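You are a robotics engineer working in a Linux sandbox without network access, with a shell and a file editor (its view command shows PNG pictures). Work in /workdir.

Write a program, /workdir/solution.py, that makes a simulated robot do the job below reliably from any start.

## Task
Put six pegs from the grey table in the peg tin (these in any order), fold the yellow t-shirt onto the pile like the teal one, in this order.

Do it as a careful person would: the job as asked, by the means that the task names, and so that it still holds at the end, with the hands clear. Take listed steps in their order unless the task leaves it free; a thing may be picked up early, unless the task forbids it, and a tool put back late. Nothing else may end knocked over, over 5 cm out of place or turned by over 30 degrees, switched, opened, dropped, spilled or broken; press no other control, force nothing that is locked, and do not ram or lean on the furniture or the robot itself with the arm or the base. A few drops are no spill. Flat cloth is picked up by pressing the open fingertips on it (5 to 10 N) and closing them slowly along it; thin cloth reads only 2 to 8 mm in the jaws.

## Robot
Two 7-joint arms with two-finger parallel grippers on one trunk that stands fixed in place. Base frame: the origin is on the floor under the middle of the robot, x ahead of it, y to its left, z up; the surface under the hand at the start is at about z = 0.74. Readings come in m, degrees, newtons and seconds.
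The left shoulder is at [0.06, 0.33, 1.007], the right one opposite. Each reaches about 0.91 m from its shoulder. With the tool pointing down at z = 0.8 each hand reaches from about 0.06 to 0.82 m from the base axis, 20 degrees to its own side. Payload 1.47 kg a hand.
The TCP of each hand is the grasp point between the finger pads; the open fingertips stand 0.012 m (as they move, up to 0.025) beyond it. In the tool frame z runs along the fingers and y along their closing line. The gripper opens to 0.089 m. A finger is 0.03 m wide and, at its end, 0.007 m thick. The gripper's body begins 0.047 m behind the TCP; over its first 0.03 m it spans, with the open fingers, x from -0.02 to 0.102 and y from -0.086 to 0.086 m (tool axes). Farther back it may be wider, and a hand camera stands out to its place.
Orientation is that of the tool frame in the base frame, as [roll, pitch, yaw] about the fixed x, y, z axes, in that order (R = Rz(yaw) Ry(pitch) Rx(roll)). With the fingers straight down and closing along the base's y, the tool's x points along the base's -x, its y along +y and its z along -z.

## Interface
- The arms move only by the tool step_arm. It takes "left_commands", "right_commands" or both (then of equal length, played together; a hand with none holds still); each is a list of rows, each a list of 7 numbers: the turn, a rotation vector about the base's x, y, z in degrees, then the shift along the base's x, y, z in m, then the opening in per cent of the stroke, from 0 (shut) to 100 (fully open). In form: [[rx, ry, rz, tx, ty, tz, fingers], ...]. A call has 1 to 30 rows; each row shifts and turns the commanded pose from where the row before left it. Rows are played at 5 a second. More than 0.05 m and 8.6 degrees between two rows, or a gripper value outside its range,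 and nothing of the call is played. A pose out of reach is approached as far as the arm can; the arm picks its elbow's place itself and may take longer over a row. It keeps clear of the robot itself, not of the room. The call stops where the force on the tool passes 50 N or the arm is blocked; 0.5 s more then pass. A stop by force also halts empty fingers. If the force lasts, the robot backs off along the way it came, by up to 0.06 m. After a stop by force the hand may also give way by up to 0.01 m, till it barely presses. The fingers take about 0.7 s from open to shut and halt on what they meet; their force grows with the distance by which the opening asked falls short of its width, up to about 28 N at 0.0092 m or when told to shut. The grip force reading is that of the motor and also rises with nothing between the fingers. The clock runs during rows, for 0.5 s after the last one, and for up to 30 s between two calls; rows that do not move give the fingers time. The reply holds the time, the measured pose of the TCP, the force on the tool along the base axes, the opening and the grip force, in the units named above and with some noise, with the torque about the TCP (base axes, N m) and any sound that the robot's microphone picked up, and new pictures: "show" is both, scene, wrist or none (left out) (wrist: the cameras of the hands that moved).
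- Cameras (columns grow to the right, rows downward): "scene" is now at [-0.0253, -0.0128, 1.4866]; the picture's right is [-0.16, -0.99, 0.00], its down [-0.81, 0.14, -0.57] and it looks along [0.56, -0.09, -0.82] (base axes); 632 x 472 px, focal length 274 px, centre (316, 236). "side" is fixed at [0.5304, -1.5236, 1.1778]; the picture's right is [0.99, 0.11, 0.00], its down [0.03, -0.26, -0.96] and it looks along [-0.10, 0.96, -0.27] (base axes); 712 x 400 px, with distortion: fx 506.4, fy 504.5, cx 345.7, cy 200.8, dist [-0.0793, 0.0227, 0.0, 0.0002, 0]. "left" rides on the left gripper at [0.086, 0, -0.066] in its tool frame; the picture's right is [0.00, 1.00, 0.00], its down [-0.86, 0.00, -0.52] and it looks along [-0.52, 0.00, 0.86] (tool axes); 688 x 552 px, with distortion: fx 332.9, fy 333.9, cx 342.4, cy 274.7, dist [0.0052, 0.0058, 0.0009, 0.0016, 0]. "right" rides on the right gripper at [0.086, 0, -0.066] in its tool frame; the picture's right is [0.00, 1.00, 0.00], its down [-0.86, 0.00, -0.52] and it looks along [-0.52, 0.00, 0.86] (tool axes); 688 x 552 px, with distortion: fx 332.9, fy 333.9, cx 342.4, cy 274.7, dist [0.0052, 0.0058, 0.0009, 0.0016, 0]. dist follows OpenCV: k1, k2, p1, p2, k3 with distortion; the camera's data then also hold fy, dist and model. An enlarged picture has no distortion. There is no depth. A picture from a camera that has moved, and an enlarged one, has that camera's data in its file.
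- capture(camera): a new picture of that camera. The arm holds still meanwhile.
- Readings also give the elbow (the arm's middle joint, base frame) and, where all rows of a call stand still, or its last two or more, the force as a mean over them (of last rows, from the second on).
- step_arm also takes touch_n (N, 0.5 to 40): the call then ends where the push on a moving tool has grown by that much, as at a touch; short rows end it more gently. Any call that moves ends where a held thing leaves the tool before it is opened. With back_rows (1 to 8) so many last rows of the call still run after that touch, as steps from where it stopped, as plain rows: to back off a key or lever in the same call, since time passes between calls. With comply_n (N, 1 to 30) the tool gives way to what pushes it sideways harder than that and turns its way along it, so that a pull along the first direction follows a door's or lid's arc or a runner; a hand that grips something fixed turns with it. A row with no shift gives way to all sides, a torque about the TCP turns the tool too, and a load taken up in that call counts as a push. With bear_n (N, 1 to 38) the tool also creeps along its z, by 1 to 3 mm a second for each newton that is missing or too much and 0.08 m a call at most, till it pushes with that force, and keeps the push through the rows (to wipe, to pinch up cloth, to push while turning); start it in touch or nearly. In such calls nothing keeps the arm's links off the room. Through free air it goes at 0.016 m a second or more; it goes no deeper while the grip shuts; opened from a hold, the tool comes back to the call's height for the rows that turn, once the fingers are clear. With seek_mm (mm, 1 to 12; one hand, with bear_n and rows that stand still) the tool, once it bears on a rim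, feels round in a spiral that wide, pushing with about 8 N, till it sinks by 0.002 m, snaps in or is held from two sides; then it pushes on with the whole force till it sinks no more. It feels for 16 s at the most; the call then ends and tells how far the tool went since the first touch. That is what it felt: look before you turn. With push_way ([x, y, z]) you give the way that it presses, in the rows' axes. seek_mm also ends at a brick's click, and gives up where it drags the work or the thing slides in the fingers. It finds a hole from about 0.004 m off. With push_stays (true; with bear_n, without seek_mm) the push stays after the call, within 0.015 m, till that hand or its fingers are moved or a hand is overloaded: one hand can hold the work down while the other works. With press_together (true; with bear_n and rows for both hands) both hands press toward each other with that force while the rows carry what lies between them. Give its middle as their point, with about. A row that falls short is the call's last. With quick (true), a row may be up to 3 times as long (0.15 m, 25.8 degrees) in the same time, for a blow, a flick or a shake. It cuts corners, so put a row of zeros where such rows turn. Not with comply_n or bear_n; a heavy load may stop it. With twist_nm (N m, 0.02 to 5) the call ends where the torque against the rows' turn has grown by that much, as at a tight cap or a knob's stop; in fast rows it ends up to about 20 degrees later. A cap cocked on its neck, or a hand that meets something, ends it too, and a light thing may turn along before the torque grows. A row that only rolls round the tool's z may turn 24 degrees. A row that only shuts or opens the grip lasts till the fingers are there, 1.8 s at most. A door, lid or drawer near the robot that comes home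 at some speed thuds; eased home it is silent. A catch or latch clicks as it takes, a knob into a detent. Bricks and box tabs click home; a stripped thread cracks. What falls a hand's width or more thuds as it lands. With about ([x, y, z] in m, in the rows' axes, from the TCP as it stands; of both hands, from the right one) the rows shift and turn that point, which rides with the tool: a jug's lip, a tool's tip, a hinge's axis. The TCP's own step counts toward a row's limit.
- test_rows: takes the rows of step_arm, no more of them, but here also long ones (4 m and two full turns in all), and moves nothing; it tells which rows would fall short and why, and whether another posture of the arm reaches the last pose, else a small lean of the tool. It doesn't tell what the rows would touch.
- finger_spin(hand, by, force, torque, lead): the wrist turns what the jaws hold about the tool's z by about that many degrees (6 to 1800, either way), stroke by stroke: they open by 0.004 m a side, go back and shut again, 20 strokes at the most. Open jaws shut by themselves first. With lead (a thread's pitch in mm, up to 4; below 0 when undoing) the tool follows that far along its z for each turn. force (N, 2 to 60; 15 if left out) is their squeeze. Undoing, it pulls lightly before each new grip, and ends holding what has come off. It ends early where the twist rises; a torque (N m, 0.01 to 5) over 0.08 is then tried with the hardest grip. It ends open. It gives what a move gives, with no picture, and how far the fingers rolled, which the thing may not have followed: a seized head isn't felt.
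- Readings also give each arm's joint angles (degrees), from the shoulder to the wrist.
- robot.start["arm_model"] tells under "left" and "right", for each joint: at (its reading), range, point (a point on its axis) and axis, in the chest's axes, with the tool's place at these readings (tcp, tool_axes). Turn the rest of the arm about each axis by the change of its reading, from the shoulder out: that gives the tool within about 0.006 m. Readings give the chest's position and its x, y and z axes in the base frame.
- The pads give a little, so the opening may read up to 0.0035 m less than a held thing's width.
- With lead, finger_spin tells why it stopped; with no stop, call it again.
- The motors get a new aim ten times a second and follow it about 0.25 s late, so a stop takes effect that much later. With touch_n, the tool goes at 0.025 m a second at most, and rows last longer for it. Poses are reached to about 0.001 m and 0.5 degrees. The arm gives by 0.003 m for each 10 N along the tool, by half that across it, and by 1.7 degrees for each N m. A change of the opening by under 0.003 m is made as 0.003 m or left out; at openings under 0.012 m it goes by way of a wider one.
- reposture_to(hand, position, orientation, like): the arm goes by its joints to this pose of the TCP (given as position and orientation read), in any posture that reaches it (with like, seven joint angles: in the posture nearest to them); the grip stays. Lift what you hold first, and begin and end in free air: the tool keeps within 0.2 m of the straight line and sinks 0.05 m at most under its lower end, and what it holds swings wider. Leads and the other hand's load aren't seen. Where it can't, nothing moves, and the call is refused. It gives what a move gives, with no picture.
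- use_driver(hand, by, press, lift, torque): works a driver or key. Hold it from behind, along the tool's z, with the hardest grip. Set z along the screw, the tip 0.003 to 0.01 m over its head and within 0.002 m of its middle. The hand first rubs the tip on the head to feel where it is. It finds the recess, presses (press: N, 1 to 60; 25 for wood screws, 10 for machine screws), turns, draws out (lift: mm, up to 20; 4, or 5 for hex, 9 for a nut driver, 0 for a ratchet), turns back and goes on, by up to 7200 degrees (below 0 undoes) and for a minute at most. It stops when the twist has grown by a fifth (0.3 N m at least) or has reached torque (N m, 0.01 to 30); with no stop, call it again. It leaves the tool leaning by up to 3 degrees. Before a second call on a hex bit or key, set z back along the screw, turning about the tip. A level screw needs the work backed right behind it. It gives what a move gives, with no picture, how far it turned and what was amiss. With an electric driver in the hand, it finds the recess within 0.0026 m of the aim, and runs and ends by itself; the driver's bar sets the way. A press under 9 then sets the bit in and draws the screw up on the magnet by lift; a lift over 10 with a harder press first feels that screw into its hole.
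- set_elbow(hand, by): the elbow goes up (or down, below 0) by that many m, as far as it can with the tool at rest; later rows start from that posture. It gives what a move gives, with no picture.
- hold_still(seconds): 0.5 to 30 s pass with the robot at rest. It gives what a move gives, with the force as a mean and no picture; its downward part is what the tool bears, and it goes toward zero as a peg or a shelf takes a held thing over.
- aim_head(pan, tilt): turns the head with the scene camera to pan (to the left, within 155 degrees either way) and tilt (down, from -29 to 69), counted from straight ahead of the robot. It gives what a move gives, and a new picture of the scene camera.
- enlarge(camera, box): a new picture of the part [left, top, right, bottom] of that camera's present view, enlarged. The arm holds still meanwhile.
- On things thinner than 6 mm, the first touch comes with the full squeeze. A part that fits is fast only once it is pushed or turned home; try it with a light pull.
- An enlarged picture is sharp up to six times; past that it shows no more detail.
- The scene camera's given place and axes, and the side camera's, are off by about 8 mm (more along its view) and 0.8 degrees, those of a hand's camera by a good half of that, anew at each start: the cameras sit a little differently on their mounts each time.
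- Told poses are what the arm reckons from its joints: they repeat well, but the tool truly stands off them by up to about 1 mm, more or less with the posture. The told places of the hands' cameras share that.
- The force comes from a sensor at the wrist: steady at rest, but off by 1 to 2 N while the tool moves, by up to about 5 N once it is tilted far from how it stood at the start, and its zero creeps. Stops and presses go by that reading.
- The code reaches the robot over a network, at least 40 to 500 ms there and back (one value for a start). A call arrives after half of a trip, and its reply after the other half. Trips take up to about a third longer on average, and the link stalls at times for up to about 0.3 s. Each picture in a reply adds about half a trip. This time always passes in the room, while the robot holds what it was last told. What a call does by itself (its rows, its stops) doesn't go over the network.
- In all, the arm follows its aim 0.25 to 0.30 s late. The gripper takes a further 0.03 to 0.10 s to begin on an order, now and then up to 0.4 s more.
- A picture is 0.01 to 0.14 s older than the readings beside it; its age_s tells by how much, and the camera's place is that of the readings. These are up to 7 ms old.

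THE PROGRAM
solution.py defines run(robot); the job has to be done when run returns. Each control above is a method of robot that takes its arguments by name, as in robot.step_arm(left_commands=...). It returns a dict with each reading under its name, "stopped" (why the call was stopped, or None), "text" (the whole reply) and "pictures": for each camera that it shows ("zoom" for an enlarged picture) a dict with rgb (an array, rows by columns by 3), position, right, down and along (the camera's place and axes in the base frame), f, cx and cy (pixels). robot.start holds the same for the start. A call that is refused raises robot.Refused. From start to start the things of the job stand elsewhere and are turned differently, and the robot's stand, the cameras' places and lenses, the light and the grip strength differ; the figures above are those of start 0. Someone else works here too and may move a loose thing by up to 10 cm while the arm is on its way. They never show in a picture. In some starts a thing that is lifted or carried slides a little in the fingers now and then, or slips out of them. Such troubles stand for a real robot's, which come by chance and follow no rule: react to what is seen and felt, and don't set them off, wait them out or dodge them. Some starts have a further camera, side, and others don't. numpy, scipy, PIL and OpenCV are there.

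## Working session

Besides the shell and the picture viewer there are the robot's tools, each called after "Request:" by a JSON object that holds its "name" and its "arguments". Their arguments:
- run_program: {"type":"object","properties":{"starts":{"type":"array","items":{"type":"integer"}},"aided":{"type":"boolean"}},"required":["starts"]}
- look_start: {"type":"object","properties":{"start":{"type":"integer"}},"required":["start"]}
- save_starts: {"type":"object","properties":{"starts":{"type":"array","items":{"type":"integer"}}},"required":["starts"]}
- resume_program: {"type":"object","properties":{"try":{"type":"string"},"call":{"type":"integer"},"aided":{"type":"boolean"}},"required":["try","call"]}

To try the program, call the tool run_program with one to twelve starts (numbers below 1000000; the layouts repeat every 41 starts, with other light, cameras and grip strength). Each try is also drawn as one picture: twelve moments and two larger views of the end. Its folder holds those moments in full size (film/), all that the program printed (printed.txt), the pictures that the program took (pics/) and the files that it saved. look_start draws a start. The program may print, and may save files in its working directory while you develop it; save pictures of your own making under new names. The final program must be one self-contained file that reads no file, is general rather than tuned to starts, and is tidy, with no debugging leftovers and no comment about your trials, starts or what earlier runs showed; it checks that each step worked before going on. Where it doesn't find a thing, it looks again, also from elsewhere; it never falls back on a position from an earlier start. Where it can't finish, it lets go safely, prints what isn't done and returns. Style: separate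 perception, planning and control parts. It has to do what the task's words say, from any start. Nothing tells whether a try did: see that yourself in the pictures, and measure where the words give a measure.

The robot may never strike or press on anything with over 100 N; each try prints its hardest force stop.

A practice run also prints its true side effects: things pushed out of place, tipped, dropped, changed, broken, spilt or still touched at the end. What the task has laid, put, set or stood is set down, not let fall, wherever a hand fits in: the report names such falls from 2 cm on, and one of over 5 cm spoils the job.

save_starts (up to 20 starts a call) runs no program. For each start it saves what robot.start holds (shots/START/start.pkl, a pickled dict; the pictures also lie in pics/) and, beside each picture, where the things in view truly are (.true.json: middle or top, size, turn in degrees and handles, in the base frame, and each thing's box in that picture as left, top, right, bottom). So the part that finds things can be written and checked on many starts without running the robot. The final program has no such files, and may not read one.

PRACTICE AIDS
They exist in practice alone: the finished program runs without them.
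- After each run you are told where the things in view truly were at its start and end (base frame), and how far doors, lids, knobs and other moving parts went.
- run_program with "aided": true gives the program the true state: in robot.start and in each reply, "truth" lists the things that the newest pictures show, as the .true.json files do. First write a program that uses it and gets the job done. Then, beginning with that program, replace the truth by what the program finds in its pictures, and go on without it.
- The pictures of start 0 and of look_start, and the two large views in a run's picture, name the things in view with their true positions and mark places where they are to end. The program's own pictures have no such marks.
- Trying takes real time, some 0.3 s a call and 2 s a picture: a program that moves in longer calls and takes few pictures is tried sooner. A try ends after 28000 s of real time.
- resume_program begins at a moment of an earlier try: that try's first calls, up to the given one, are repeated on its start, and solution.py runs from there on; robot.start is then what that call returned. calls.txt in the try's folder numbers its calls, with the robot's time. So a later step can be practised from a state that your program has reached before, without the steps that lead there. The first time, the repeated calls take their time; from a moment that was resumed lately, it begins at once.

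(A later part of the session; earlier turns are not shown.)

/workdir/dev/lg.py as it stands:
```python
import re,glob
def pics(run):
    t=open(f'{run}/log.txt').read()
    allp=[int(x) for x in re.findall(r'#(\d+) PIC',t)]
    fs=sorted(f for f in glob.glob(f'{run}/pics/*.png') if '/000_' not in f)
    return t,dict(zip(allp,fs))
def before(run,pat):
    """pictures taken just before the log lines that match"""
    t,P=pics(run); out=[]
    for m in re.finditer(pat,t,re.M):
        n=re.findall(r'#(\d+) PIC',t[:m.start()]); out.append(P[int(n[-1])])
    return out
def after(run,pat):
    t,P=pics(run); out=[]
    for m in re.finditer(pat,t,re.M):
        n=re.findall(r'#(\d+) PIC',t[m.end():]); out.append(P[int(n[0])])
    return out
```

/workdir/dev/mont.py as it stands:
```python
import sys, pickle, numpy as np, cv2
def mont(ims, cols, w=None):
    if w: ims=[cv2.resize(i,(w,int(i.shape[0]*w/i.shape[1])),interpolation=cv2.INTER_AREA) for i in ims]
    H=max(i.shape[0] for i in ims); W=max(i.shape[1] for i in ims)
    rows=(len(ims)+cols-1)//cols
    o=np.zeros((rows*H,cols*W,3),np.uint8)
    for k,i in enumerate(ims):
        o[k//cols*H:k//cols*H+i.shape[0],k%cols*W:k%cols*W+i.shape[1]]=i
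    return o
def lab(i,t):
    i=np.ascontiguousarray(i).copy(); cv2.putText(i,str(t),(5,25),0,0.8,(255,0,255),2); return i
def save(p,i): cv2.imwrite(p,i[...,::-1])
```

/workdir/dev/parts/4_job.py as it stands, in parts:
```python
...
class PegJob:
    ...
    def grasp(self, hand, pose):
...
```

Request:
{"name": "run_program", "arguments": {"starts": [321,322,323,324,325,326,327,291,293,295,299,300], "aided": true}}

```text
start 321: the program ran to its end; ended at 423 s after 247 calls; force stops 0; side effects: none; picture: runs/029_start321/film.png
truly, at the start (base frame, m): peg middle [0.403, 0.287, 0.748], turned 13.0 degrees; peg tin top [0.58, 0.42, 0.744], turned -90.0 degrees; peg middle [0.768, 0.431, 0.748], turned 83.0 degrees; peg middle [0.583, -0.522, 0.748], turned 19.0 degrees; peg middle [0.421, -0.199, 0.748], turned -3.0 degrees; peg middle [0.422, -0.422, 0.748], turned 81.0 degrees; peg middle [0.42, 0.481, 0.748], turned 148.0 degrees; yellow t-shirt middle [0.619, 0.064, 0.742], its own corners (two of the hem, then the upper outer ends) [[0.39, 0.234, 0.742], [0.385, -0.099, 0.742], [0.73, -0.19, 0.743], [0.737, 0.315, 0.743]], the middle of its top edge [0.822, 0.061, 0.742], 100% lying open; peg tin middle [0.58, 0.42, 0.765], turned -90.0 degrees; folded teal t-shirt middle [0.61, -0.345, 0.771], turned -89.0 degrees; folded blue t-shirt middle [0.62, -0.341, 0.75], turned -91.0 degrees
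truly, at the end (base frame, m): peg middle [0.572, 0.479, 0.752], turned 10.0 degrees; peg tin top [0.581, 0.42, 0.744], turned -90.0 degrees; peg middle [0.593, 0.362, 0.752], turned -170.0 degrees; peg middle [0.578, 0.425, 0.752], turned 9.0 degrees; peg middle [0.574, 0.455, 0.752], turned 10.0 degrees; peg middle [0.584, 0.404, 0.752], turned -170.0 degrees; peg middle [0.581, 0.415, 0.764], turned 10.0 degrees; yellow t-shirt middle [0.592, -0.344, 0.794], its own corners (two of the hem, then the upper outer ends) [[0.685, -0.313, 0.786], [0.659, -0.382, 0.793], [0.666, -0.309, 0.797], [0.626, -0.398, 0.797]], the middle of its top edge [0.715, -0.332, 0.78], 29% lying open; fudge box middle [0.485, -0.66, 0.75], turned -8.0 degrees; peg tin middle [0.581, 0.42, 0.765], turned -90.0 degrees; blue mailer left inner wall middle [0.48, -0.793, 0.741], turned to 0.0 degrees (shut 90.0, open 0.0); blue mailer left wall top middle [0.48, -0.828, 0.741], turned to 0.0 degrees (shut 90.0, open 0.0)
truly, parts that move: blue mailer left inner wall turns from 90 (shut) to 0 (open) degrees: 0 at the start, 0 to 0 on the way, 0 at the end; blue mailer left wall top turns from 90 (shut) to 0 (open) degrees: 0 at the start, 0 to 0 on the way, 0 at the end; blue mailer left outer wall turns from 90 (shut) to 0 (open) degrees: -0 at the start, -0 to -0 on the way, -0 at the end; blue mailer left back ear turns from 90 (shut) to 0 (open) degrees: 0 at the start, 0 to 0 on the way, 0 at the end; blue mailer left lid wing turns from 90 (shut) to 0 (open) degrees: 0 at the start, 0 to 0 on the way, 0 at the end

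start 322: the program ran to its end; ended at 510 s after 249 calls; force stops 0; side effects: none; picture: runs/029_start322/film.png
truly, at the start (base frame, m): peg middle [0.445, -0.162, 0.748], turned -32.0 degrees; peg tin top [0.663, 0.541, 0.744], turned 92.0 degrees; peg middle [0.47, 0.541, 0.748], turned -160.0 degrees; peg middle [0.54, 0.297, 0.748], turned 174.0 degrees; peg middle [0.449, 0.422, 0.748], turned -98.0 degrees; peg middle [0.668, -0.526, 0.748], turned -165.0 degrees; peg middle [0.502, -0.522, 0.748], turned 44.0 degrees; yellow t-shirt middle [0.626, 0.095, 0.742], its own corners (two of the hem, then the upper outer ends) [[0.394, 0.262, 0.742], [0.395, -0.071, 0.742], [0.741, -0.157, 0.743], [0.741, 0.348, 0.743]], the middle of its top edge [0.829, 0.095, 0.742], 100% lying open; folded teal t-shirt middle [0.695, -0.298, 0.771], turned -90.0 degrees; peg tin middle [0.663, 0.541, 0.765], turned 92.0 degrees; folded blue t-shirt middle [0.705, -0.296, 0.75], turned -93.0 degrees
truly, at the end (base frame, m): peg middle [0.65, 0.587, 0.752], turned -160.0 degrees; peg tin top [0.663, 0.541, 0.744], turned 92.0 degrees; peg middle [0.679, 0.502, 0.752], turned -160.0 degrees; peg middle [0.664, 0.543, 0.752], turned -161.0 degrees; peg middle [0.658, 0.561, 0.752], turned 24.0 degrees; peg middle [0.67, 0.527, 0.752], turned 18.0 degrees; peg middle [0.665, 0.543, 0.767], turned -161.0 degrees; yellow t-shirt middle [0.68, -0.298, 0.795], its own corners (two of the hem, then the upper outer ends) [[0.74, -0.26, 0.784], [0.757, -0.313, 0.786], [0.75, -0.267, 0.787], [0.729, -0.331, 0.797]], the middle of its top edge [0.797, -0.276, 0.783], 29% lying open; fudge box middle [0.535, -0.61, 0.75], turned -8.0 degrees; blue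 mailer left inner wall middle [0.53, -0.743, 0.741], turned to 0.0 degrees (shut 90.0, open 0.0); blue mailer left front ear middle [0.445, -0.826, 0.741], turned to -0.0 degrees (shut 90.0, open 0.0); blue mailer left wall top middle [0.53, -0.778, 0.741], turned to 0.0 degrees (shut 90.0, open 0.0)
truly, parts that move: blue mailer left inner wall turns from 90 (shut) to 0 (open) degrees: 0 at the start, 0 to 0 on the way, 0 at the end; blue mailer left front ear turns from 90 (shut) to 0 (open) degrees: -0 at the start, -0 to -0 on the way, -0 at the end; blue mailer left wall top turns from 90 (shut) to 0 (open) degrees: 0 at the start, 0 to 0 on the way, 0 at the end; blue mailer left outer wall turns from 90 (shut) to 0 (open) degrees: -0 at the start, -0 to -0 on the way, -0 at the end; blue mailer left back ear turns from 90 (shut) to 0 (open) degrees: 0 at the start, 0 to 0 on the way, 0 at the end; blue mailer left lid wing turns from 90 (shut) to 0 (open) degrees: 0 at the start, 0 to 0 on the way, 0 at the end

start 323: the program ran to its end; ended at 517 s after 263 calls; force stops 0; side effects: none; picture: runs/029_start323/film.png
truly, at the start (base frame, m): peg middle [0.445, -0.631, 0.748], turned -98.0 degrees; peg tin top [0.773, 0.359, 0.744], turned -52.0 degrees; peg middle [0.748, -0.68, 0.748], turned 4.0 degrees; peg middle [0.569, 0.251, 0.748], turned 49.0 degrees; peg middle [0.549, 0.332, 0.748], turned -2.0 degrees; peg middle [0.437, -0.47, 0.748], turned 141.0 degrees; peg middle [0.451, 0.432, 0.748], turned 166.0 degrees; yellow t-shirt middle [0.626, -0.055, 0.742], its own corners (two of the hem, then the upper outer ends) [[0.394, 0.112, 0.742], [0.395, -0.221, 0.742], [0.741, -0.307, 0.743], [0.741, 0.198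, 0.743]], the middle of its top edge [0.829, -0.055, 0.742], 100% lying open; folded teal t-shirt middle [0.638, -0.457, 0.771], turned -71.0 degrees; folded blue t-shirt middle [0.647, -0.448, 0.75], turned -74.0 degrees
truly, at the end (base frame, m): peg middle [0.773, 0.407, 0.752], turned 2.0 degrees; peg tin top [0.773, 0.359, 0.744], turned -52.0 degrees; peg middle [0.778, 0.329, 0.752], turned -179.0 degrees; peg middle [0.773, 0.36, 0.752], turned 2.0 degrees; peg middle [0.776, 0.378, 0.752], turned -177.0 degrees; peg middle [0.776, 0.345, 0.752], turned 2.0 degrees; peg middle [0.773, 0.36, 0.767], turned 2.0 degrees; yellow t-shirt middle [0.621, -0.463, 0.796], its own corners (two of the hem, then the upper outer ends) [[0.681, -0.406, 0.783], [0.712, -0.485, 0.786], [0.675, -0.459, 0.787], [0.646, -0.454, 0.791]], the middle of its top edge [0.735, -0.419, 0.783], 29% lying open; fudge box middle [0.535, -0.76, 0.75], turned -8.0 degrees; folded teal t-shirt middle [0.632, -0.458, 0.771], turned -72.0 degrees
truly, parts that move: blue mailer left inner wall turns from 90 (shut) to 0 (open) degrees: 0 at the start, 0 to 0 on the way, 0 at the end; blue mailer left wall top turns from 90 (shut) to 0 (open) degrees: 0 at the start, 0 to 0 on the way, 0 at the end; blue mailer left outer wall turns from 90 (shut) to 0 (open) degrees: -0 at the start, -0 to -0 on the way, -0 at the end; blue mailer left front ear turns from 90 (shut) to 0 (open) degrees: -0 at the start, -0 to -0 on the way, -0 at the end; blue mailer left back ear turns from 90 (shut) to 0 (open) degrees: 0 at the start, 0 to 0 on the way, 0 at the end; blue mailer left lid wing turns from 90 (shut) to 0 (open) degrees: 0 at the start, 0 to 0 on the way, 0 at the end

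start 324: the program ran to its end; ended at 491 s after 267 calls; force stops 0; side effects: none; picture: runs/029_start324/film.png
truly, at the start (base frame, m): peg middle [0.772, 0.375, 0.748], turned 86.0 degrees; peg tin top [0.935, 0.37, 0.744], turned -103.0 degrees; peg middle [0.652, 0.273, 0.748], turned -7.0 degrees; peg middle [0.414, -0.31, 0.748], turned 69.0 degrees; peg middle [0.594, 0.364, 0.748], turned 161.0 degrees; peg middle [0.51, -0.338, 0.748], turned 83.0 degrees; peg middle [0.487, -0.458, 0.748], turned 90.0 degrees; yellow t-shirt middle [0.626, -0.005, 0.742], its own corners (two of the hem, then the upper outer ends) [[0.394, 0.162, 0.742], [0.395, -0.171, 0.742], [0.741, -0.257, 0.743], [0.741, 0.248, 0.743]], the middle of its top edge [0.829, -0.005, 0.742], 100% lying open; folded teal t-shirt middle [0.697, -0.421, 0.771], turned -108.0 degrees
truly, at the end (base frame, m): peg middle [0.938, 0.415, 0.752], turned -15.0 degrees; peg tin top [0.936, 0.37, 0.744], turned -103.0 degrees; peg middle [0.905, 0.31, 0.752], turned 168.0 degrees; peg middle [0.917, 0.337, 0.752], turned -15.0 degrees; peg middle [0.935, 0.398, 0.752], turned 167.0 degrees; peg middle [0.916, 0.36, 0.752], turned 171.0 degrees; peg middle [0.929, 0.383, 0.752], turned 168.0 degrees; yellow t-shirt middle [0.683, -0.411, 0.795], its own corners (two of the hem, then the upper outer ends) [[0.788, -0.38, 0.786], [0.755, -0.478, 0.79], [0.739, -0.435, 0.791], [0.722, -0.428, 0.796]], the middle of its top edge [0.795, -0.44, 0.783], 29% lying open; fudge box middle [0.535, -0.71, 0.75], turned -8.0 degrees
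truly, parts that move: blue mailer left inner wall turns from 90 (shut) to 0 (open) degrees: 0 at the start, 0 to 0 on the way, 0 at the end; blue mailer left wall top turns from 90 (shut) to 0 (open) degrees: 0 at the start, 0 to 0 on the way, 0 at the end; blue mailer left lid wing turns from 90 (shut) to 0 (open) degrees: 0 at the start, 0 to 0 on the way, 0 at the end; blue mailer left back ear turns from 90 (shut) to 0 (open) degrees: 0 at the start, 0 to 0 on the way, 0 at the end; blue mailer left outer wall turns from 90 (shut) to 0 (open) degrees: -0 at the start, -0 to -0 on the way, -0 at the end

start 325: the program ran to its end; ended at 441 s after 248 calls; force stops 0; side effects: none; picture: runs/029_start325/film.png
truly, at the start (base frame, m): peg middle [0.675, 0.363, 0.748], turned -71.0 degrees; peg tin top [0.859, 0.384, 0.744], turned 87.0 degrees; peg middle [0.482, 0.456, 0.748], turned -5.0 degrees; peg middle [0.431, -0.635, 0.748], turned 85.0 degrees; peg middle [0.513, -0.468, 0.748], turned -103.0 degrees; peg middle [0.53, 0.188, 0.748], turned 170.0 degrees; peg middle [0.491, -0.35, 0.748], turned 94.0 degrees; yellow t-shirt middle [0.652, -0.039, 0.742], its own corners (two of the hem, then the upper outer ends) [[0.424, 0.133, 0.742], [0.417, -0.2, 0.742], [0.761, -0.294, 0.743], [0.772, 0.211, 0.743]], the middle of its top edge [0.855, -0.043, 0.742], 100% lying open
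truly, at the end (base frame, m): peg middle [0.857, 0.415, 0.752], turned 0.0 degrees; peg tin top [0.859, 0.384, 0.744], turned 87.0 degrees; peg middle [0.86, 0.316, 0.752], turned -1.0 degrees; peg middle [0.863, 0.381, 0.752], turned -179.0 degrees; peg middle [0.867, 0.399, 0.752], turned -180.0 degrees; peg middle [0.861, 0.359, 0.752], turned 0.0 degrees; peg middle [0.862, 0.39, 0.764], turned -179.0 degrees; yellow t-shirt middle [0.696, -0.47, 0.794], its own corners (two of the hem, then the upper outer ends) [[0.749, -0.392, 0.79], [0.797, -0.48, 0.786], [0.741, -0.413, 0.802], [0.735, -0.384, 0.792]], the middle of its top edge [0.811, -0.429, 0.783], 30% lying open; fudge box middle [0.535, -0.76, 0.75], turned -8.0 degrees
truly, parts that move: blue mailer left inner wall turns from 90 (shut) to 0 (open) degrees: 0 at the start, 0 to 0 on the way, 0 at the end; blue mailer left wall top turns from 90 (shut) to 0 (open) degrees: 0 at the start, 0 to 0 on the way, 0 at the end; blue mailer left front ear turns from 90 (shut) to 0 (open) degrees: -0 at the start, -0 to -0 on the way, -0 at the end; blue mailer left outer wall turns from 90 (shut) to 0 (open) degrees: -0 at the start, -0 to -0 on the way, -0 at the end; blue mailer left back ear turns from 90 (shut) to 0 (open) degrees: 0 at the start, 0 to 0 on the way, 0 at the end; blue mailer left lid wing turns from 90 (shut) to 0 (open) degrees: 0 at the start, 0 to 0 on the way, 0 at the end

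start 326: the program ran to its end; ended at 392 s after 221 calls; force stops 0; side effects: none; picture: runs/029_start326/film.png
truly, at the start (base frame, m): peg middle [0.583, 0.412, 0.748], turned 72.0 degrees; peg tin top [0.764, 0.553, 0.744], turned 81.0 degrees; peg middle [0.463, -0.314, 0.748], turned -177.0 degrees; peg middle [0.489, 0.452, 0.748], turned 78.0 degrees; peg middle [0.416, 0.575, 0.748], turned -109.0 degrees; peg middle [0.39, -0.236, 0.748], turned -94.0 degrees; peg middle [0.511, -0.111, 0.748], turned -164.0 degrees; yellow t-shirt middle [0.576, 0.095, 0.742], its own corners (two of the hem, then the upper outer ends) [[0.344, 0.262, 0.742], [0.345, -0.071, 0.742], [0.691, -0.157, 0.743], [0.691, 0.348, 0.743]], the middle of its top edge [0.779, 0.095, 0.742], 100% lying open
truly, at the end (base frame, m): peg middle [0.754, 0.597, 0.752], turned -162.0 degrees; peg tin top [0.764, 0.553, 0.744], turned 81.0 degrees; peg middle [0.778, 0.511, 0.752], turned 18.0 degrees; peg middle [0.771, 0.533, 0.752], turned 17.0 degrees; peg middle [0.758, 0.578, 0.752], turned -162.0 degrees; peg middle [0.767, 0.555, 0.752], turned 19.0 degrees; peg middle [0.777, 0.559, 0.767], turned -162.0 degrees; yellow t-shirt middle [0.647, -0.309, 0.793], its own corners (two of the hem, then the upper outer ends) [[0.732, -0.276, 0.788], [0.729, -0.343, 0.786], [0.702, -0.264, 0.806], [0.694, -0.351, 0.791]], the middle of its top edge [0.767, -0.303, 0.783], 29% lying open; fudge box middle [0.485, -0.61, 0.75], turned -8.0 degrees; blue mailer left inner wall middle [0.48, -0.743, 0.741], turned to 0.0 degrees (shut 90.0, open 0.0); blue mailer left wall top middle [0.48, -0.778, 0.741], turned to 0.0 degrees (shut 90.0, open 0.0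); blue mailer left front ear middle [0.395, -0.826, 0.741], turned to -0.0 degrees (shut 90.0, open 0.0); blue mailer left outer wall middle [0.48, -0.814, 0.741], turned to -0.0 degrees (shut 90.0, open 0.0)
truly, parts that move: blue mailer left inner wall turns from 90 (shut) to 0 (open) degrees: 0 at the start, 0 to 0 on the way, 0 at the end; blue mailer left front ear turns from 90 (shut) to 0 (open) degrees: -0 at the start, -0 to -0 on the way, -0 at the end; blue mailer left outer wall turns from 90 (shut) to 0 (open) degrees: -0 at the start, -0 to -0 on the way, -0 at the end; blue mailer left wall top turns from 90 (shut) to 0 (open) degrees: 0 at the start, 0 to 0 on the way, 0 at the end; blue mailer left lid wing turns from 90 (shut) to 0 (open) degrees: 0 at the start, 0 to 0 on the way, 0 at the end; blue mailer left back ear turns from 90 (shut) to 0 (open) degrees: 0 at the start, 0 to 0 on the way, 0 at the end

start 327: the program ran to its end; ended at 403 s after 229 calls; force stops 0; side effects: none; picture: runs/029_start327/film.png
truly, at the start (base frame, m): peg middle [0.423, -0.55, 0.748], turned -82.0 degrees; peg tin top [0.547, 0.511, 0.744], turned 5.0 degrees; peg middle [0.316, -0.419, 0.748], turned 27.0 degrees; peg middle [0.296, 0.475, 0.748], turned 148.0 degrees; peg middle [0.425, 0.337, 0.748], turned -15.0 degrees; peg middle [0.342, -0.22, 0.748], turned 4.0 degrees; peg middle [0.679, 0.339, 0.748], turned -30.0 degrees; yellow t-shirt middle [0.476, 0.045, 0.742], its own corners (two of the hem, then the upper outer ends) [[0.245, 0.212, 0.742], [0.245, -0.121, 0.742], [0.591, -0.207, 0.743], [0.591, 0.297, 0.743]], the middle of its top edge [0.679, 0.045, 0.742], 100% lying open; folded teal t-shirt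 middle [0.51, -0.367, 0.771], turned -87.0 degrees; folded blue t-shirt middle [0.521, -0.361, 0.75], turned -89.0 degrees
truly, at the end (base frame, m): peg middle [0.542, 0.571, 0.752], turned -172.0 degrees; peg tin top [0.547, 0.511, 0.744], turned 5.0 degrees; peg middle [0.551, 0.481, 0.752], turned 7.0 degrees; peg middle [0.546, 0.518, 0.752], turned 20.0 degrees; peg middle [0.541, 0.536, 0.752], turned 19.0 degrees; peg middle [0.551, 0.502, 0.752], turned 17.0 degrees; peg middle [0.548, 0.509, 0.765], turned 18.0 degrees; yellow t-shirt middle [0.496, -0.366, 0.796], its own corners (two of the hem, then the upper outer ends) [[0.572, -0.309, 0.79], [0.568, -0.395, 0.787], [0.561, -0.349, 0.791], [0.536, -0.357, 0.807]], the middle of its top edge [0.619, -0.361, 0.783], 29% lying open; fudge box middle [0.385, -0.66, 0.75], turned -8.0 degrees; peg tin middle [0.547, 0.511, 0.765], turned 5.0 degrees; folded teal t-shirt middle [0.51, -0.367, 0.771], turned -87.0 degrees; blue mailer left inner wall middle [0.38, -0.793, 0.741], turned to 0.0 degrees (shut 90.0, open 0.0); folded blue t-shirt middle [0.521, -0.361, 0.75], turned -89.0 degrees; blue mailer left wall top middle [0.38, -0.828, 0.741], turned to 0.0 degrees (shut 90.0, open 0.0); blue mailer left outer wall middle [0.38, -0.864, 0.741], turned to -0.0 degrees (shut 90.0, open 0.0); blue mailer left front ear middle [0.294, -0.876, 0.741], turned to -0.0 degrees (shut 90.0, open 0.0)
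truly, parts that move: blue mailer left inner wall turns from 90 (shut) to 0 (open) degrees: 0 at the start, 0 to 0 on the way, 0 at the end; blue mailer left lid wing turns from 90 (shut) to 0 (open) degrees: 0 at the start, 0 to 0 on the way, 0 at the end; blue mailer left wall top turns from 90 (shut) to 0 (open) degrees: 0 at the start, 0 to 0 on the way, 0 at the end; blue mailer left outer wall turns from 90 (shut) to 0 (open) degrees: -0 at the start, -0 to -0 on the way, -0 at the end; blue mailer left front ear turns from 90 (shut) to 0 (open) degrees: -0 at the start, -0 to -0 on the way, -0 at the end

start 291: the program ran to its end; ended at 487 s after 279 calls; force stops 0; side effects: none; picture: runs/029_start291/film.png
truly, at the start (base frame, m): peg middle [0.613, 0.357, 0.748], turned -30.0 degrees; peg tin top [0.833, 0.281, 0.744], turned 88.0 degrees; peg middle [0.416, -0.475, 0.748], turned -89.0 degrees; peg middle [0.386, -0.356, 0.748], turned 114.0 degrees; peg middle [0.495, 0.326, 0.748], turned -47.0 degrees; peg middle [0.717, 0.284, 0.748], turned -97.0 degrees; peg middle [0.541, -0.636, 0.748], turned -77.0 degrees; yellow t-shirt middle [0.526, -0.055, 0.742], its own corners (two of the hem, then the upper outer ends) [[0.294, 0.112, 0.742], [0.295, -0.221, 0.742], [0.641, -0.307, 0.743], [0.641, 0.198, 0.743]], the middle of its top edge [0.729, -0.055, 0.742], 100% lying open; folded teal t-shirt middle [0.624, -0.449, 0.771], turned -100.0 degrees; folded blue t-shirt middle [0.634, -0.451, 0.75], turned -102.0 degrees
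truly, at the end (base frame, m): peg middle [0.837, 0.312, 0.752], turned 176.0 degrees; peg tin top [0.833, 0.281, 0.744], turned 88.0 degrees; peg middle [0.831, 0.225, 0.752], turned -1.0 degrees; peg middle [0.836, 0.28, 0.752], turned -7.0 degrees; peg middle [0.835, 0.297, 0.752], turned 176.0 degrees; peg middle [0.833, 0.26, 0.752], turned -4.0 degrees; peg middle [0.835, 0.288, 0.765], turned -5.0 degrees; yellow t-shirt middle [0.611, -0.449, 0.794], its own corners (two of the hem, then the upper outer ends) [[0.701, -0.43, 0.786], [0.677, -0.49, 0.792], [0.678, -0.427, 0.804], [0.643, -0.503, 0.794]], the middle of its top edge [0.732, -0.467, 0.781], 29% lying open; fudge box middle [0.435, -0.76, 0.75], turned -8.0 degrees; folded teal t-shirt middle [0.618, -0.446, 0.771], turned -98.0 degrees; folded blue t-shirt middle [0.625, -0.452, 0.75], turned -102.0 degrees
truly, parts that move: blue mailer left inner wall turns from 90 (shut) to 0 (open) degrees: 0 at the start, 0 to 0 on the way, 0 at the end; blue mailer left back ear turns from 90 (shut) to 0 (open) degrees: 0 at the start, 0 to 0 on the way, 0 at the end; blue mailer left outer wall turns from 90 (shut) to 0 (open) degrees: -0 at the start, -0 to -0 on the way, -0 at the end; blue mailer left lid wing turns from 90 (shut) to 0 (open) degrees: 0 at the start, 0 to 0 on the way, 0 at the end; blue mailer left front ear turns from 90 (shut) to 0 (open) degrees: -0 at the start, -0 to -0 on the way, -0 at the end; blue mailer left wall top turns from 90 (shut) to 0 (open) degrees: 0 at the start, 0 to 0 on the way, 0 at the end

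start 293: the program ran to its end; ended at 607 s after 282 calls; force stops 0; side effects: none; picture: runs/029_start293/film.png
truly, at the start (base frame, m): peg middle [0.527, -0.485, 0.748], turned 89.0 degrees; peg tin top [0.63, 0.47, 0.744], turned -90.0 degrees; peg middle [0.839, 0.331, 0.748], turned -147.0 degrees; peg middle [0.46, -0.504, 0.748], turned 48.0 degrees; peg middle [0.464, 0.397, 0.748], turned 23.0 degrees; peg middle [0.461, 0.588, 0.748], turned -137.0 degrees; peg middle [0.73, -0.468, 0.748], turned 159.0 degrees; yellow t-shirt middle [0.631, 0.114, 0.742], its own corners (two of the hem, then the upper outer ends) [[0.403, 0.285, 0.742], [0.396, -0.048, 0.742], [0.741, -0.14, 0.743], [0.751, 0.364, 0.743]], the middle of its top edge [0.834, 0.11, 0.742], 100% lying open; peg tin middle [0.63, 0.47, 0.765], turned -90.0 degrees; folded teal t-shirt middle [0.723, -0.29, 0.771], turned -95.0 degrees; folded blue t-shirt middle [0.733, -0.292, 0.75], turned -97.0 degrees
truly, at the end (base frame, m): peg middle [0.617, 0.526, 0.752], turned 12.0 degrees; peg tin top [0.63, 0.47, 0.744], turned -90.0 degrees; peg middle [0.643, 0.426, 0.752], turned -166.0 degrees; peg middle [0.646, 0.476, 0.752], turned -165.0 degrees; peg middle [0.629, 0.49, 0.752], turned -166.0 degrees; peg middle [0.64, 0.455, 0.752], turned -169.0 degrees; peg middle [0.631, 0.473, 0.767], turned 14.0 degrees; yellow t-shirt middle [0.708, -0.283, 0.795], its own corners (two of the hem, then the upper outer ends) [[0.794, -0.259, 0.787], [0.787, -0.327, 0.786], [0.762, -0.257, 0.804], [0.746, -0.332, 0.791]], the middle of its top edge [0.826, -0.293, 0.783], 28% lying open; fudge box middle [0.535, -0.61, 0.75], turned -8.0 degrees; blue mailer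 left inner wall middle [0.53, -0.743, 0.741], turned to 0.0 degrees (shut 90.0, open 0.0); blue mailer left front ear middle [0.445, -0.826, 0.741], turned to -0.0 degrees (shut 90.0, open 0.0); blue mailer left wall top middle [0.53, -0.778, 0.741], turned to 0.0 degrees (shut 90.0, open 0.0); peg tin middle [0.63, 0.47, 0.765], turned -90.0 degrees
truly, parts that move: blue mailer left inner wall turns from 90 (shut) to 0 (open) degrees: 0 at the start, 0 to 0 on the way, 0 at the end; blue mailer left front ear turns from 90 (shut) to 0 (open) degrees: -0 at the start, -0 to -0 on the way, -0 at the end; blue mailer left wall top turns from 90 (shut) to 0 (open) degrees: 0 at the start, 0 to 0 on the way, 0 at the end; blue mailer left lid wing turns from 90 (shut) to 0 (open) degrees: 0 at the start, 0 to 0 on the way, 0 at the end; blue mailer left back ear turns from 90 (shut) to 0 (open) degrees: 0 at the start, 0 to 0 on the way, 0 at the end; blue mailer left outer wall turns from 90 (shut) to 0 (open) degrees: -0 at the start, -0 to -0 on the way, -0 at the end

start 295: the program ran to its end; ended at 580 s after 317 calls; force stops 0; side effects: none; picture: runs/029_start295/film.png
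truly, at the start (base frame, m): peg middle [0.515, -0.426, 0.748], turned 80.0 degrees; peg tin top [0.63, 0.27, 0.744], turned -90.0 degrees; peg middle [0.445, -0.502, 0.748], turned -127.0 degrees; peg middle [0.462, 0.37, 0.748], turned -126.0 degrees; peg middle [0.455, 0.22, 0.748], turned 143.0 degrees; peg middle [0.88, 0.201, 0.748], turned 31.0 degrees; peg middle [0.514, -0.698, 0.748], turned 87.0 degrees; yellow t-shirt middle [0.626, -0.105, 0.742], its own corners (two of the hem, then the upper outer ends) [[0.395, 0.062, 0.742], [0.395, -0.271, 0.742], [0.741, -0.357, 0.743], [0.741, 0.148, 0.743]], the middle of its top edge [0.829, -0.105, 0.742], 100% lying open; peg tin middle [0.63, 0.27, 0.765], turned -90.0 degrees; folded teal t-shirt middle [0.669, -0.502, 0.771], turned -88.0 degrees; folded blue t-shirt middle [0.679, -0.497, 0.75], turned -90.0 degrees
truly, at the end (base frame, m): peg middle [0.637, 0.325, 0.752], turned 174.0 degrees; peg tin top [0.63, 0.27, 0.744], turned -90.0 degrees; peg middle [0.644, 0.222, 0.752], turned 0.0 degrees; peg middle [0.629, 0.26, 0.752], turned 174.0 degrees; peg middle [0.633, 0.309, 0.752], turned 175.0 degrees; peg middle [0.627, 0.24, 0.752], turned 176.0 degrees; peg middle [0.631, 0.277, 0.752], turned 174.0 degrees; yellow t-shirt middle [0.652, -0.497, 0.794], its own corners (two of the hem, then the upper outer ends) [[0.736, -0.452, 0.789], [0.733, -0.548, 0.786], [0.714, -0.444, 0.8], [0.705, -0.507, 0.787]], the middle of its top edge [0.775, -0.483, 0.783], 30% lying open
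truly, parts that move: blue mailer left inner wall turns from 90 (shut) to 0 (open) degrees: 0 at the start, 0 to 0 on the way, 0 at the end; blue mailer left wall top turns from 90 (shut) to 0 (open) degrees: 0 at the start, 0 to 0 on the way, 0 at the end; blue mailer left outer wall turns from 90 (shut) to 0 (open) degrees: -0 at the start, -0 to -0 on the way, -0 at the end; blue mailer left front ear turns from 90 (shut) to 0 (open) degrees: -0 at the start, -0 to -0 on the way, -0 at the end; blue mailer left back ear turns from 90 (shut) to 0 (open) degrees: 0 at the start, 0 to 0 on the way, 0 at the end; blue mailer left lid wing turns from 90 (shut) to 0 (open) degrees: 0 at the start, 0 to 0 on the way, 0 at the end

start 299: the program ran to its end; ended at 624 s after 353 calls; force stops 0; side effects: none; picture: runs/029_start299/film.png
truly, at the start (base frame, m): peg middle [0.579, 0.355, 0.748], turned -133.0 degrees; peg tin top [0.737, 0.338, 0.744], turned -13.0 degrees; peg middle [0.445, 0.264, 0.748], turned 103.0 degrees; peg middle [0.562, -0.468, 0.748], turned -13.0 degrees; peg middle [0.514, -0.579, 0.748], turned -104.0 degrees; peg middle [0.567, -0.371, 0.748], turned -38.0 degrees; peg middle [0.589, 0.141, 0.748], turned 90.0 degrees; yellow t-shirt middle [0.676, -0.105, 0.742], its own corners (two of the hem, then the upper outer ends) [[0.445, 0.062, 0.742], [0.445, -0.271, 0.742], [0.791, -0.357, 0.743], [0.791, 0.148, 0.743]], the middle of its top edge [0.879, -0.105, 0.742], 100% lying open
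truly, at the end (base frame, m): peg middle [0.737, 0.395, 0.752], turned 180.0 degrees; peg tin top [0.737, 0.338, 0.744], turned -13.0 degrees; peg middle [0.74, 0.295, 0.752], turned 179.0 degrees; peg middle [0.738, 0.339, 0.752], turned -178.0 degrees; peg middle [0.738, 0.355, 0.752], turned 0.0 degrees; peg middle [0.737, 0.323, 0.752], turned 1.0 degrees; peg middle [0.736, 0.339, 0.767], turned 1.0 degrees; yellow t-shirt middle [0.794, -0.516, 0.795], its own corners (two of the hem, then the upper outer ends) [[0.863, -0.45, 0.786], [0.882, -0.547, 0.787], [0.843, -0.463, 0.797], [0.84, -0.53, 0.786]], the middle of its top edge [0.911, -0.478, 0.783], 29% lying open
truly, parts that move: blue mailer left inner wall turns from 90 (shut) to 0 (open) degrees: 0 at the start, 0 to 0 on the way, 0 at the end; blue mailer left outer wall turns from 90 (shut) to 0 (open) degrees: -0 at the start, -0 to -0 on the way, -0 at the end; blue mailer left wall top turns from 90 (shut) to 0 (open) degrees: 0 at the start, 0 to 0 on the way, 0 at the end; blue mailer left lid wing turns from 90 (shut) to 0 (open) degrees: 0 at the start, 0 to 0 on the way, 0 at the end; blue mailer left back ear turns from 90 (shut) to 0 (open) degrees: 0 at the start, 0 to 0 on the way, 0 at the end

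start 300: the program ran to its end; ended at 682 s after 335 calls; force stops 0; side effects: none; picture: runs/029_start300/film.png
truly, at the start (base frame, m): peg middle [0.354, 0.312, 0.748], turned 107.0 degrees; peg tin top [0.53, 0.37, 0.744], turned -90.0 degrees; peg middle [0.378, 0.439, 0.748], turned -122.0 degrees; peg middle [0.429, -0.446, 0.748], turned -163.0 degrees; peg middle [0.703, 0.43, 0.748], turned -75.0 degrees; peg middle [0.323, -0.416, 0.748], turned 54.0 degrees; peg middle [0.443, -0.368, 0.748], turned 32.0 degrees; yellow t-shirt middle [0.526, -0.005, 0.742], its own corners (two of the hem, then the upper outer ends) [[0.294, 0.162, 0.742], [0.295, -0.171, 0.742], [0.641, -0.257, 0.743], [0.641, 0.248, 0.743]], the middle of its top edge [0.729, -0.005, 0.742], 100% lying open; peg tin middle [0.53, 0.37, 0.765], turned -90.0 degrees; folded teal t-shirt middle [0.69, -0.379, 0.771], turned -97.0 degrees; folded blue t-shirt middle [0.7, -0.383, 0.75], turned -99.0 degrees
truly, at the end (base frame, m): peg middle [0.532, 0.402, 0.752], turned -174.0 degrees; peg tin top [0.53, 0.37, 0.744], turned -90.0 degrees; peg middle [0.531, 0.302, 0.752], turned -180.0 degrees; peg middle [0.532, 0.368, 0.752], turned 5.0 degrees; peg middle [0.53, 0.384, 0.752], turned 5.0 degrees; peg middle [0.534, 0.352, 0.752], turned -176.0 degrees; peg middle [0.532, 0.376, 0.765], turned -175.0 degrees; yellow t-shirt middle [0.672, -0.384, 0.793], its own corners (two of the hem, then the upper outer ends) [[0.759, -0.352, 0.791], [0.732, -0.45, 0.787], [0.753, -0.372, 0.789], [0.704, -0.427, 0.789]], the middle of its top edge [0.798, -0.397, 0.783], 31% lying open; fudge box middle [0.435, -0.71, 0.75], turned -8.0 degrees; peg tin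 middle [0.53, 0.37, 0.765], turned -90.0 degrees; blue mailer left inner wall middle [0.43, -0.843, 0.741], turned to 0.0 degrees (shut 90.0, open 0.0)
truly, parts that move: blue mailer left inner wall turns from 90 (shut) to 0 (open) degrees: 0 at the start, 0 to 0 on the way, 0 at the end; blue mailer left wall top turns from 90 (shut) to 0 (open) degrees: 0 at the start, 0 to 0 on the way, 0 at the end; blue mailer left outer wall turns from 90 (shut) to 0 (open) degrees: -0 at the start, -0 to -0 on the way, -0 at the end
```

```bash
cd /workdir/dev; export OMP_NUM_THREADS=1; cat > st.sh <<'E'
#!/bin/bash
# st.sh RUN : one line per start (needs hook log)
for d in ../runs/$1_start*; do l=$d/log.txt; echo ${d##*start} pushes $(grep -c '^push' $l) folds $(grep -c '^fold_side' $l) $(grep '^overhang' $l | sed 's/.*->//' | tr '\n' ' ') miss $(grep -c '^grasp.*False' $l) ref $(grep -c REFUSED $l) $(head -2 $d/printed.txt); done
E
chmod +x st.sh; ./st.sh 029; python3 ev.py 029 e 4 | sed 's/corners.*neck/neck/'
```

```text
291 pushes 5 folds 2 -0.001742 -0.005543 miss 0 ref 0
293 pushes 4 folds 2 -0.001445 -0.006401 miss 0 ref 0
295 pushes 6 folds 2 -0.01013 -0.0145 miss 1 ref 0
299 pushes 11 folds 2 -0.00361 -0.01083 miss 0 ref 0
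300 pushes 6 folds 2 -0.005517 -0.009065 miss 1 ref 0
321 pushes 2 folds 2 -0.01013 -0.01387 miss 0 ref 0
322 pushes 2 folds 2 -5.186e-05 -0.001618 miss 0 ref 0
323 pushes 2 folds 2 -0.003027 -0.007002 miss 0 ref 0
324 pushes 5 folds 2 0.0004321 -0.009345 miss 0 ref 1
325 pushes 2 folds 2 -0.006529 -0.00808 miss 0 ref 0
326 pushes 2 folds 2 -0.005717 0.002629 miss 0 ref 0
327 pushes 0 folds 2 -0.007894 -0.007577 miss 0 ref 0
291 e over near,far,right,left [-3, 9, 9, -3] neck [116, -5] top 0.815 blue [8, -5] -4
293 e over near,far,right,left [-1, 4, 3, -5] neck [109, -6] top 0.819 blue [7, 2] -1
295 e over near,far,right,left [1, 8, 1, 1] neck [114, 6] top 0.815 blue [11, 0] -2
299 e over near,far,right,left [2, 3, 1, -4] neck [109, -2] top 0.817 blue [8, -2] 0
300 e over near,far,right,left [3, 10, 12, 7] neck [114, 12] top 0.813 blue [6, -6] -1
321 e over near,far,right,left [-4, 12, 1, 1] neck [117, 14] top 0.815 blue [9, 0] -1
322 e over near,far,right,left [-6, 9, 5, -1] neck [114, 1] top 0.817 blue [10, 8] -2
323 e over near,far,right,left [0, 6, 4, -3] neck [110, 5] top 0.821 blue [10, 2] -1
324 e over near,far,right,left [-4, 5, 7, 3] neck [110, 0] top 0.816 blue [6, -2] -3
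325 e over near,far,right,left [6, 6, 9, 7] neck [111, -13] top 0.82 blue [11, -5] 1
326 e over near,far,right,left [-6, 8, -6, 7] neck [112, 4] top 0.814 blue [13, 2] -1
327 e over near,far,right,left [1, 5, -3, 3] neck [109, 0] top 0.822 blue [11, 5] -2
```

View /workdir/dev/m0.png

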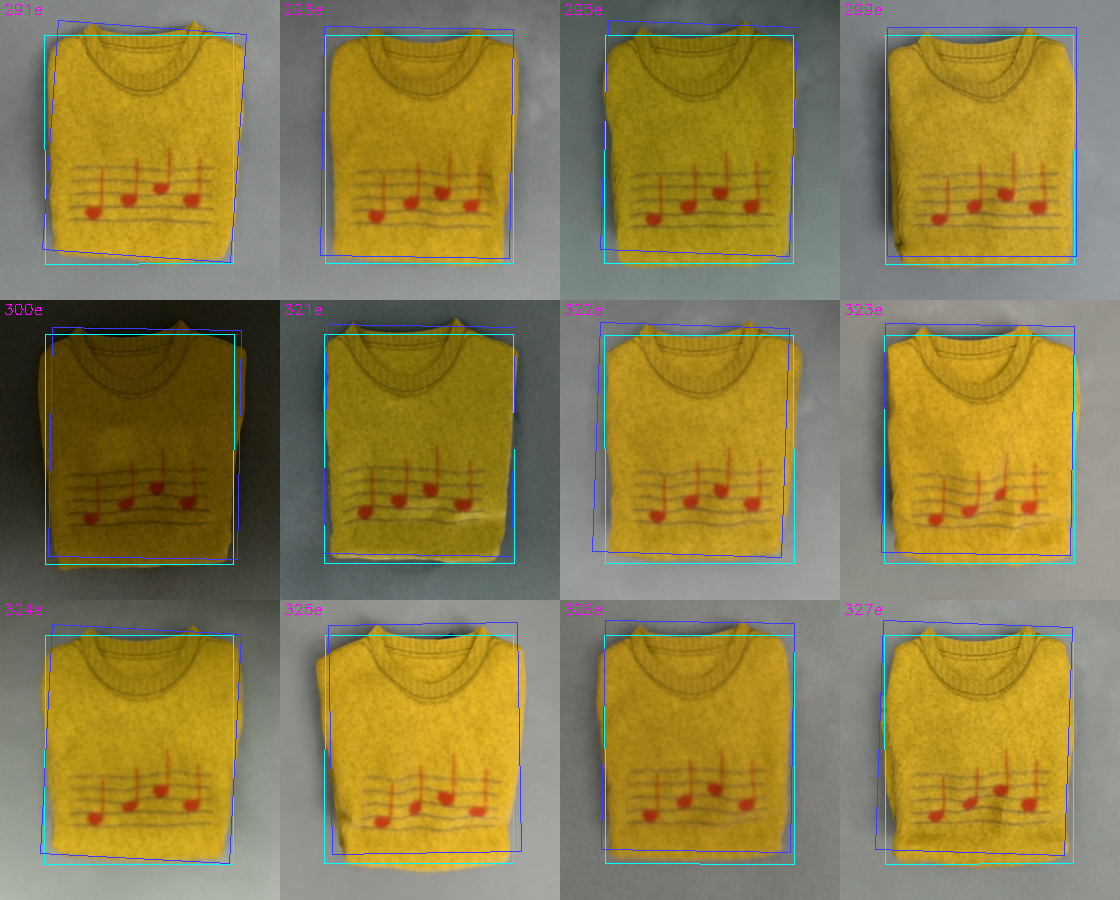

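```bash
cd /workdir/dev; grep -B2 -A3 REFUSED ../runs/029_start324/log.txt | cut -c1-240; cat x4b.py; grep -nE '^(calibrate|find_shirt|fold_side|find_pile|loose_pegs)' ../runs/029_start326/log.txt | cut -c1-170; awk '/^find_shirt/{n++} n==3{print; exit} {last=$0; if ($0 ~ /#[0-9]+/) p=$0} END{print p}' ../runs/029_start326/log.txt | cut -c1-150
```

```text
  #130 t198 r314  r2 P(0.465,-0.238,0.160 y-54 l-0,0 o0.022) F[-0.1,-0.2,0.0] q[0,-8,12,132,2,55,66]
  #131 t202 r321 REPOSTURE right [-40, -30, -2, 132, -1, 78, -102] None
  REFUSED reposture_to it found no way there; nothing moved
  #133 t208 r329  l18 P(0.430,-0.186,0.161 y-55 l23,-32 o0.0363) F[-0.4,0.1,-0.1] q[-67,-29,122,118,76,16,-57]
  #134 t209 r331  l2 P(0.429,-0.186,0.095 y-54 l23,-33 o0.0363) F[-0.5,0.4,0.4] q[-75,-36,131,115,97,15,-74]
  #136 PIC capture {'camera': 'left'} peg tin [0.936, 0.37, 0.744] -103.0; llow t-shirt [0.626, -0.005, 0.742] ; teal t-shirt [0.697, -0.421, 0.771] -108.0; blue t-shirt [0.706, -0.419, 0.75] -111.0; fudge box [0.535, -0.71, 0.75] -8.0

def truth_line(tag, out, fr):
    t = out.get("truth") or []
    t = t["things"] if isinstance(t, dict) else t
    j = [x for x in t if x["name"] == "yellow t-shirt"]
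    if not j: print(tag, "no truth"); return
    c = np.array(j[0]["own_corners"][:2] + [j[0]["neck"]] + j[0]["corners"])
    print(tag, str(np.round(1000 * np.column_stack([fr.local(c[:, :2]), c[:, 2] - .74])).astype(int).tolist()).replace(" ", ""), j[0]["top_z"], j[0]["centre"][2])
def run(robot):
    robot = Spy(robot)
    arms = Arms(robot); arms.asked = {"left": 0.0, "right": 0.0}
    pile = Box(np.array(PILE[:2]), PILE[2], .214, .177)
    globals()["LAY_PATH"] = LAY
    routes = half_fold(Frame(np.array(STRIP[:2]), STRIP[2]), pile, 0.24, 8)
    arms.move({h: r[7:] for h, r in routes.items()}, LSPEED)
    finish(arms, routes, pile)
    arms.move({hand: [above(hand, arms.pose(hand), TRAVEL_HEIGHT)] for hand in HANDS})
    arms.rest(["left"])
    eyes = Eyes(robot, arms)
    b = eyes.find("right", find_packet, pile, 0.5, 0.3, "folded shirt", square=True)
    print(fmt(b))
    arms.rest()
    v = View(robot.capture(camera="side")["pictures"]["side"])
    c, r = v.pixels(pile.origin[None], 0.04)
    out = robot.enlarge(camera="side", box=[int(c[0] - 64), int(r[0] - 30), int(c[0] + 64), int(r[0] + 30)])
    truth_line("end", out, pile)
    eyes.enlarged(eyes.head_view(), around(pile.origin, 0.32))
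def finish(arms, routes, pile):
    arms.release_cloth({hand: route[-1] for hand, route in routes.items()}, -0.02 * pile.ahead)
PILE, STRIP = (0.523, -0.258, 4.4), (0.241, 0.190, -1.6)
LAY, LSPEED = LAY_PATH, 0.15
6:find_pile [B(0.650,0.000 a0.0 1.000x0.900)] -> B(0.658,-0.287 a3.9 0.206x0.169)
7:find_shirt [B(0.650,0.000 a0.0 1.000x0.900)] -> F(0.350,0.105 a0.4)
16:calibrate [] -> [-0.0012, -0.0011, 0.01, 0.0006, -0.0024, 0.0064]
20:find_pile [B(0.658,-0.287 a3.9 0.550x0.550)] -> B(0.668,-0.304 a4.0 0.212x0.176)
28:calibrate [] -> [-0.0043, -0.0031, 0.0031, 0.0004, -0.0034, 0.0024]
32:find_shirt [B(0.570,0.107 a0.4 0.750x0.750)] -> F(0.347,0.095 a0.2)
45:loose_pegs [] -> [B(0.494,0.453 a77.3 0.098x0.015),B(0.420,0.568 a70.5 0.098x0.015),B(0.588,0.414 a71.6 0.098x0.015),B(0.516,-0.107 a-164.3 0.098x0.015),B(0.398,-0.221
168:loose_pegs [] -> []
172:find_shirt [B(0.567,0.096 a0.2 0.750x0.750)] -> F(0.347,0.095 a0.1)
187:fold_side [F(0.347,0.186 a-0.2),1,0.02] -> None
208:fold_side [F(0.348,0.039 a-1.7),-1,0] -> None
221:find_pile [B(0.668,-0.304 a4.0 0.550x0.550)] -> B(0.668,-0.305 a4.2 0.213x0.176)
234:find_pile [B(0.642,-0.178 a4.2 0.550x0.550)] -> B(0.644,-0.176 a7.2 0.213x0.176)
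find_shirt [B(0.567,0.096 a0.2 0.750x0.750)] -> F(0.347,0.095 a0.1)
  #139 PIC capture {'camera': 'left'} peg tin [0.764, 0.553, 0.744] 81.0; llow t-shirt [0.576, 0.095, 0.742] ; fudge box [0.485, -0.61, 0.75] -8.0
```

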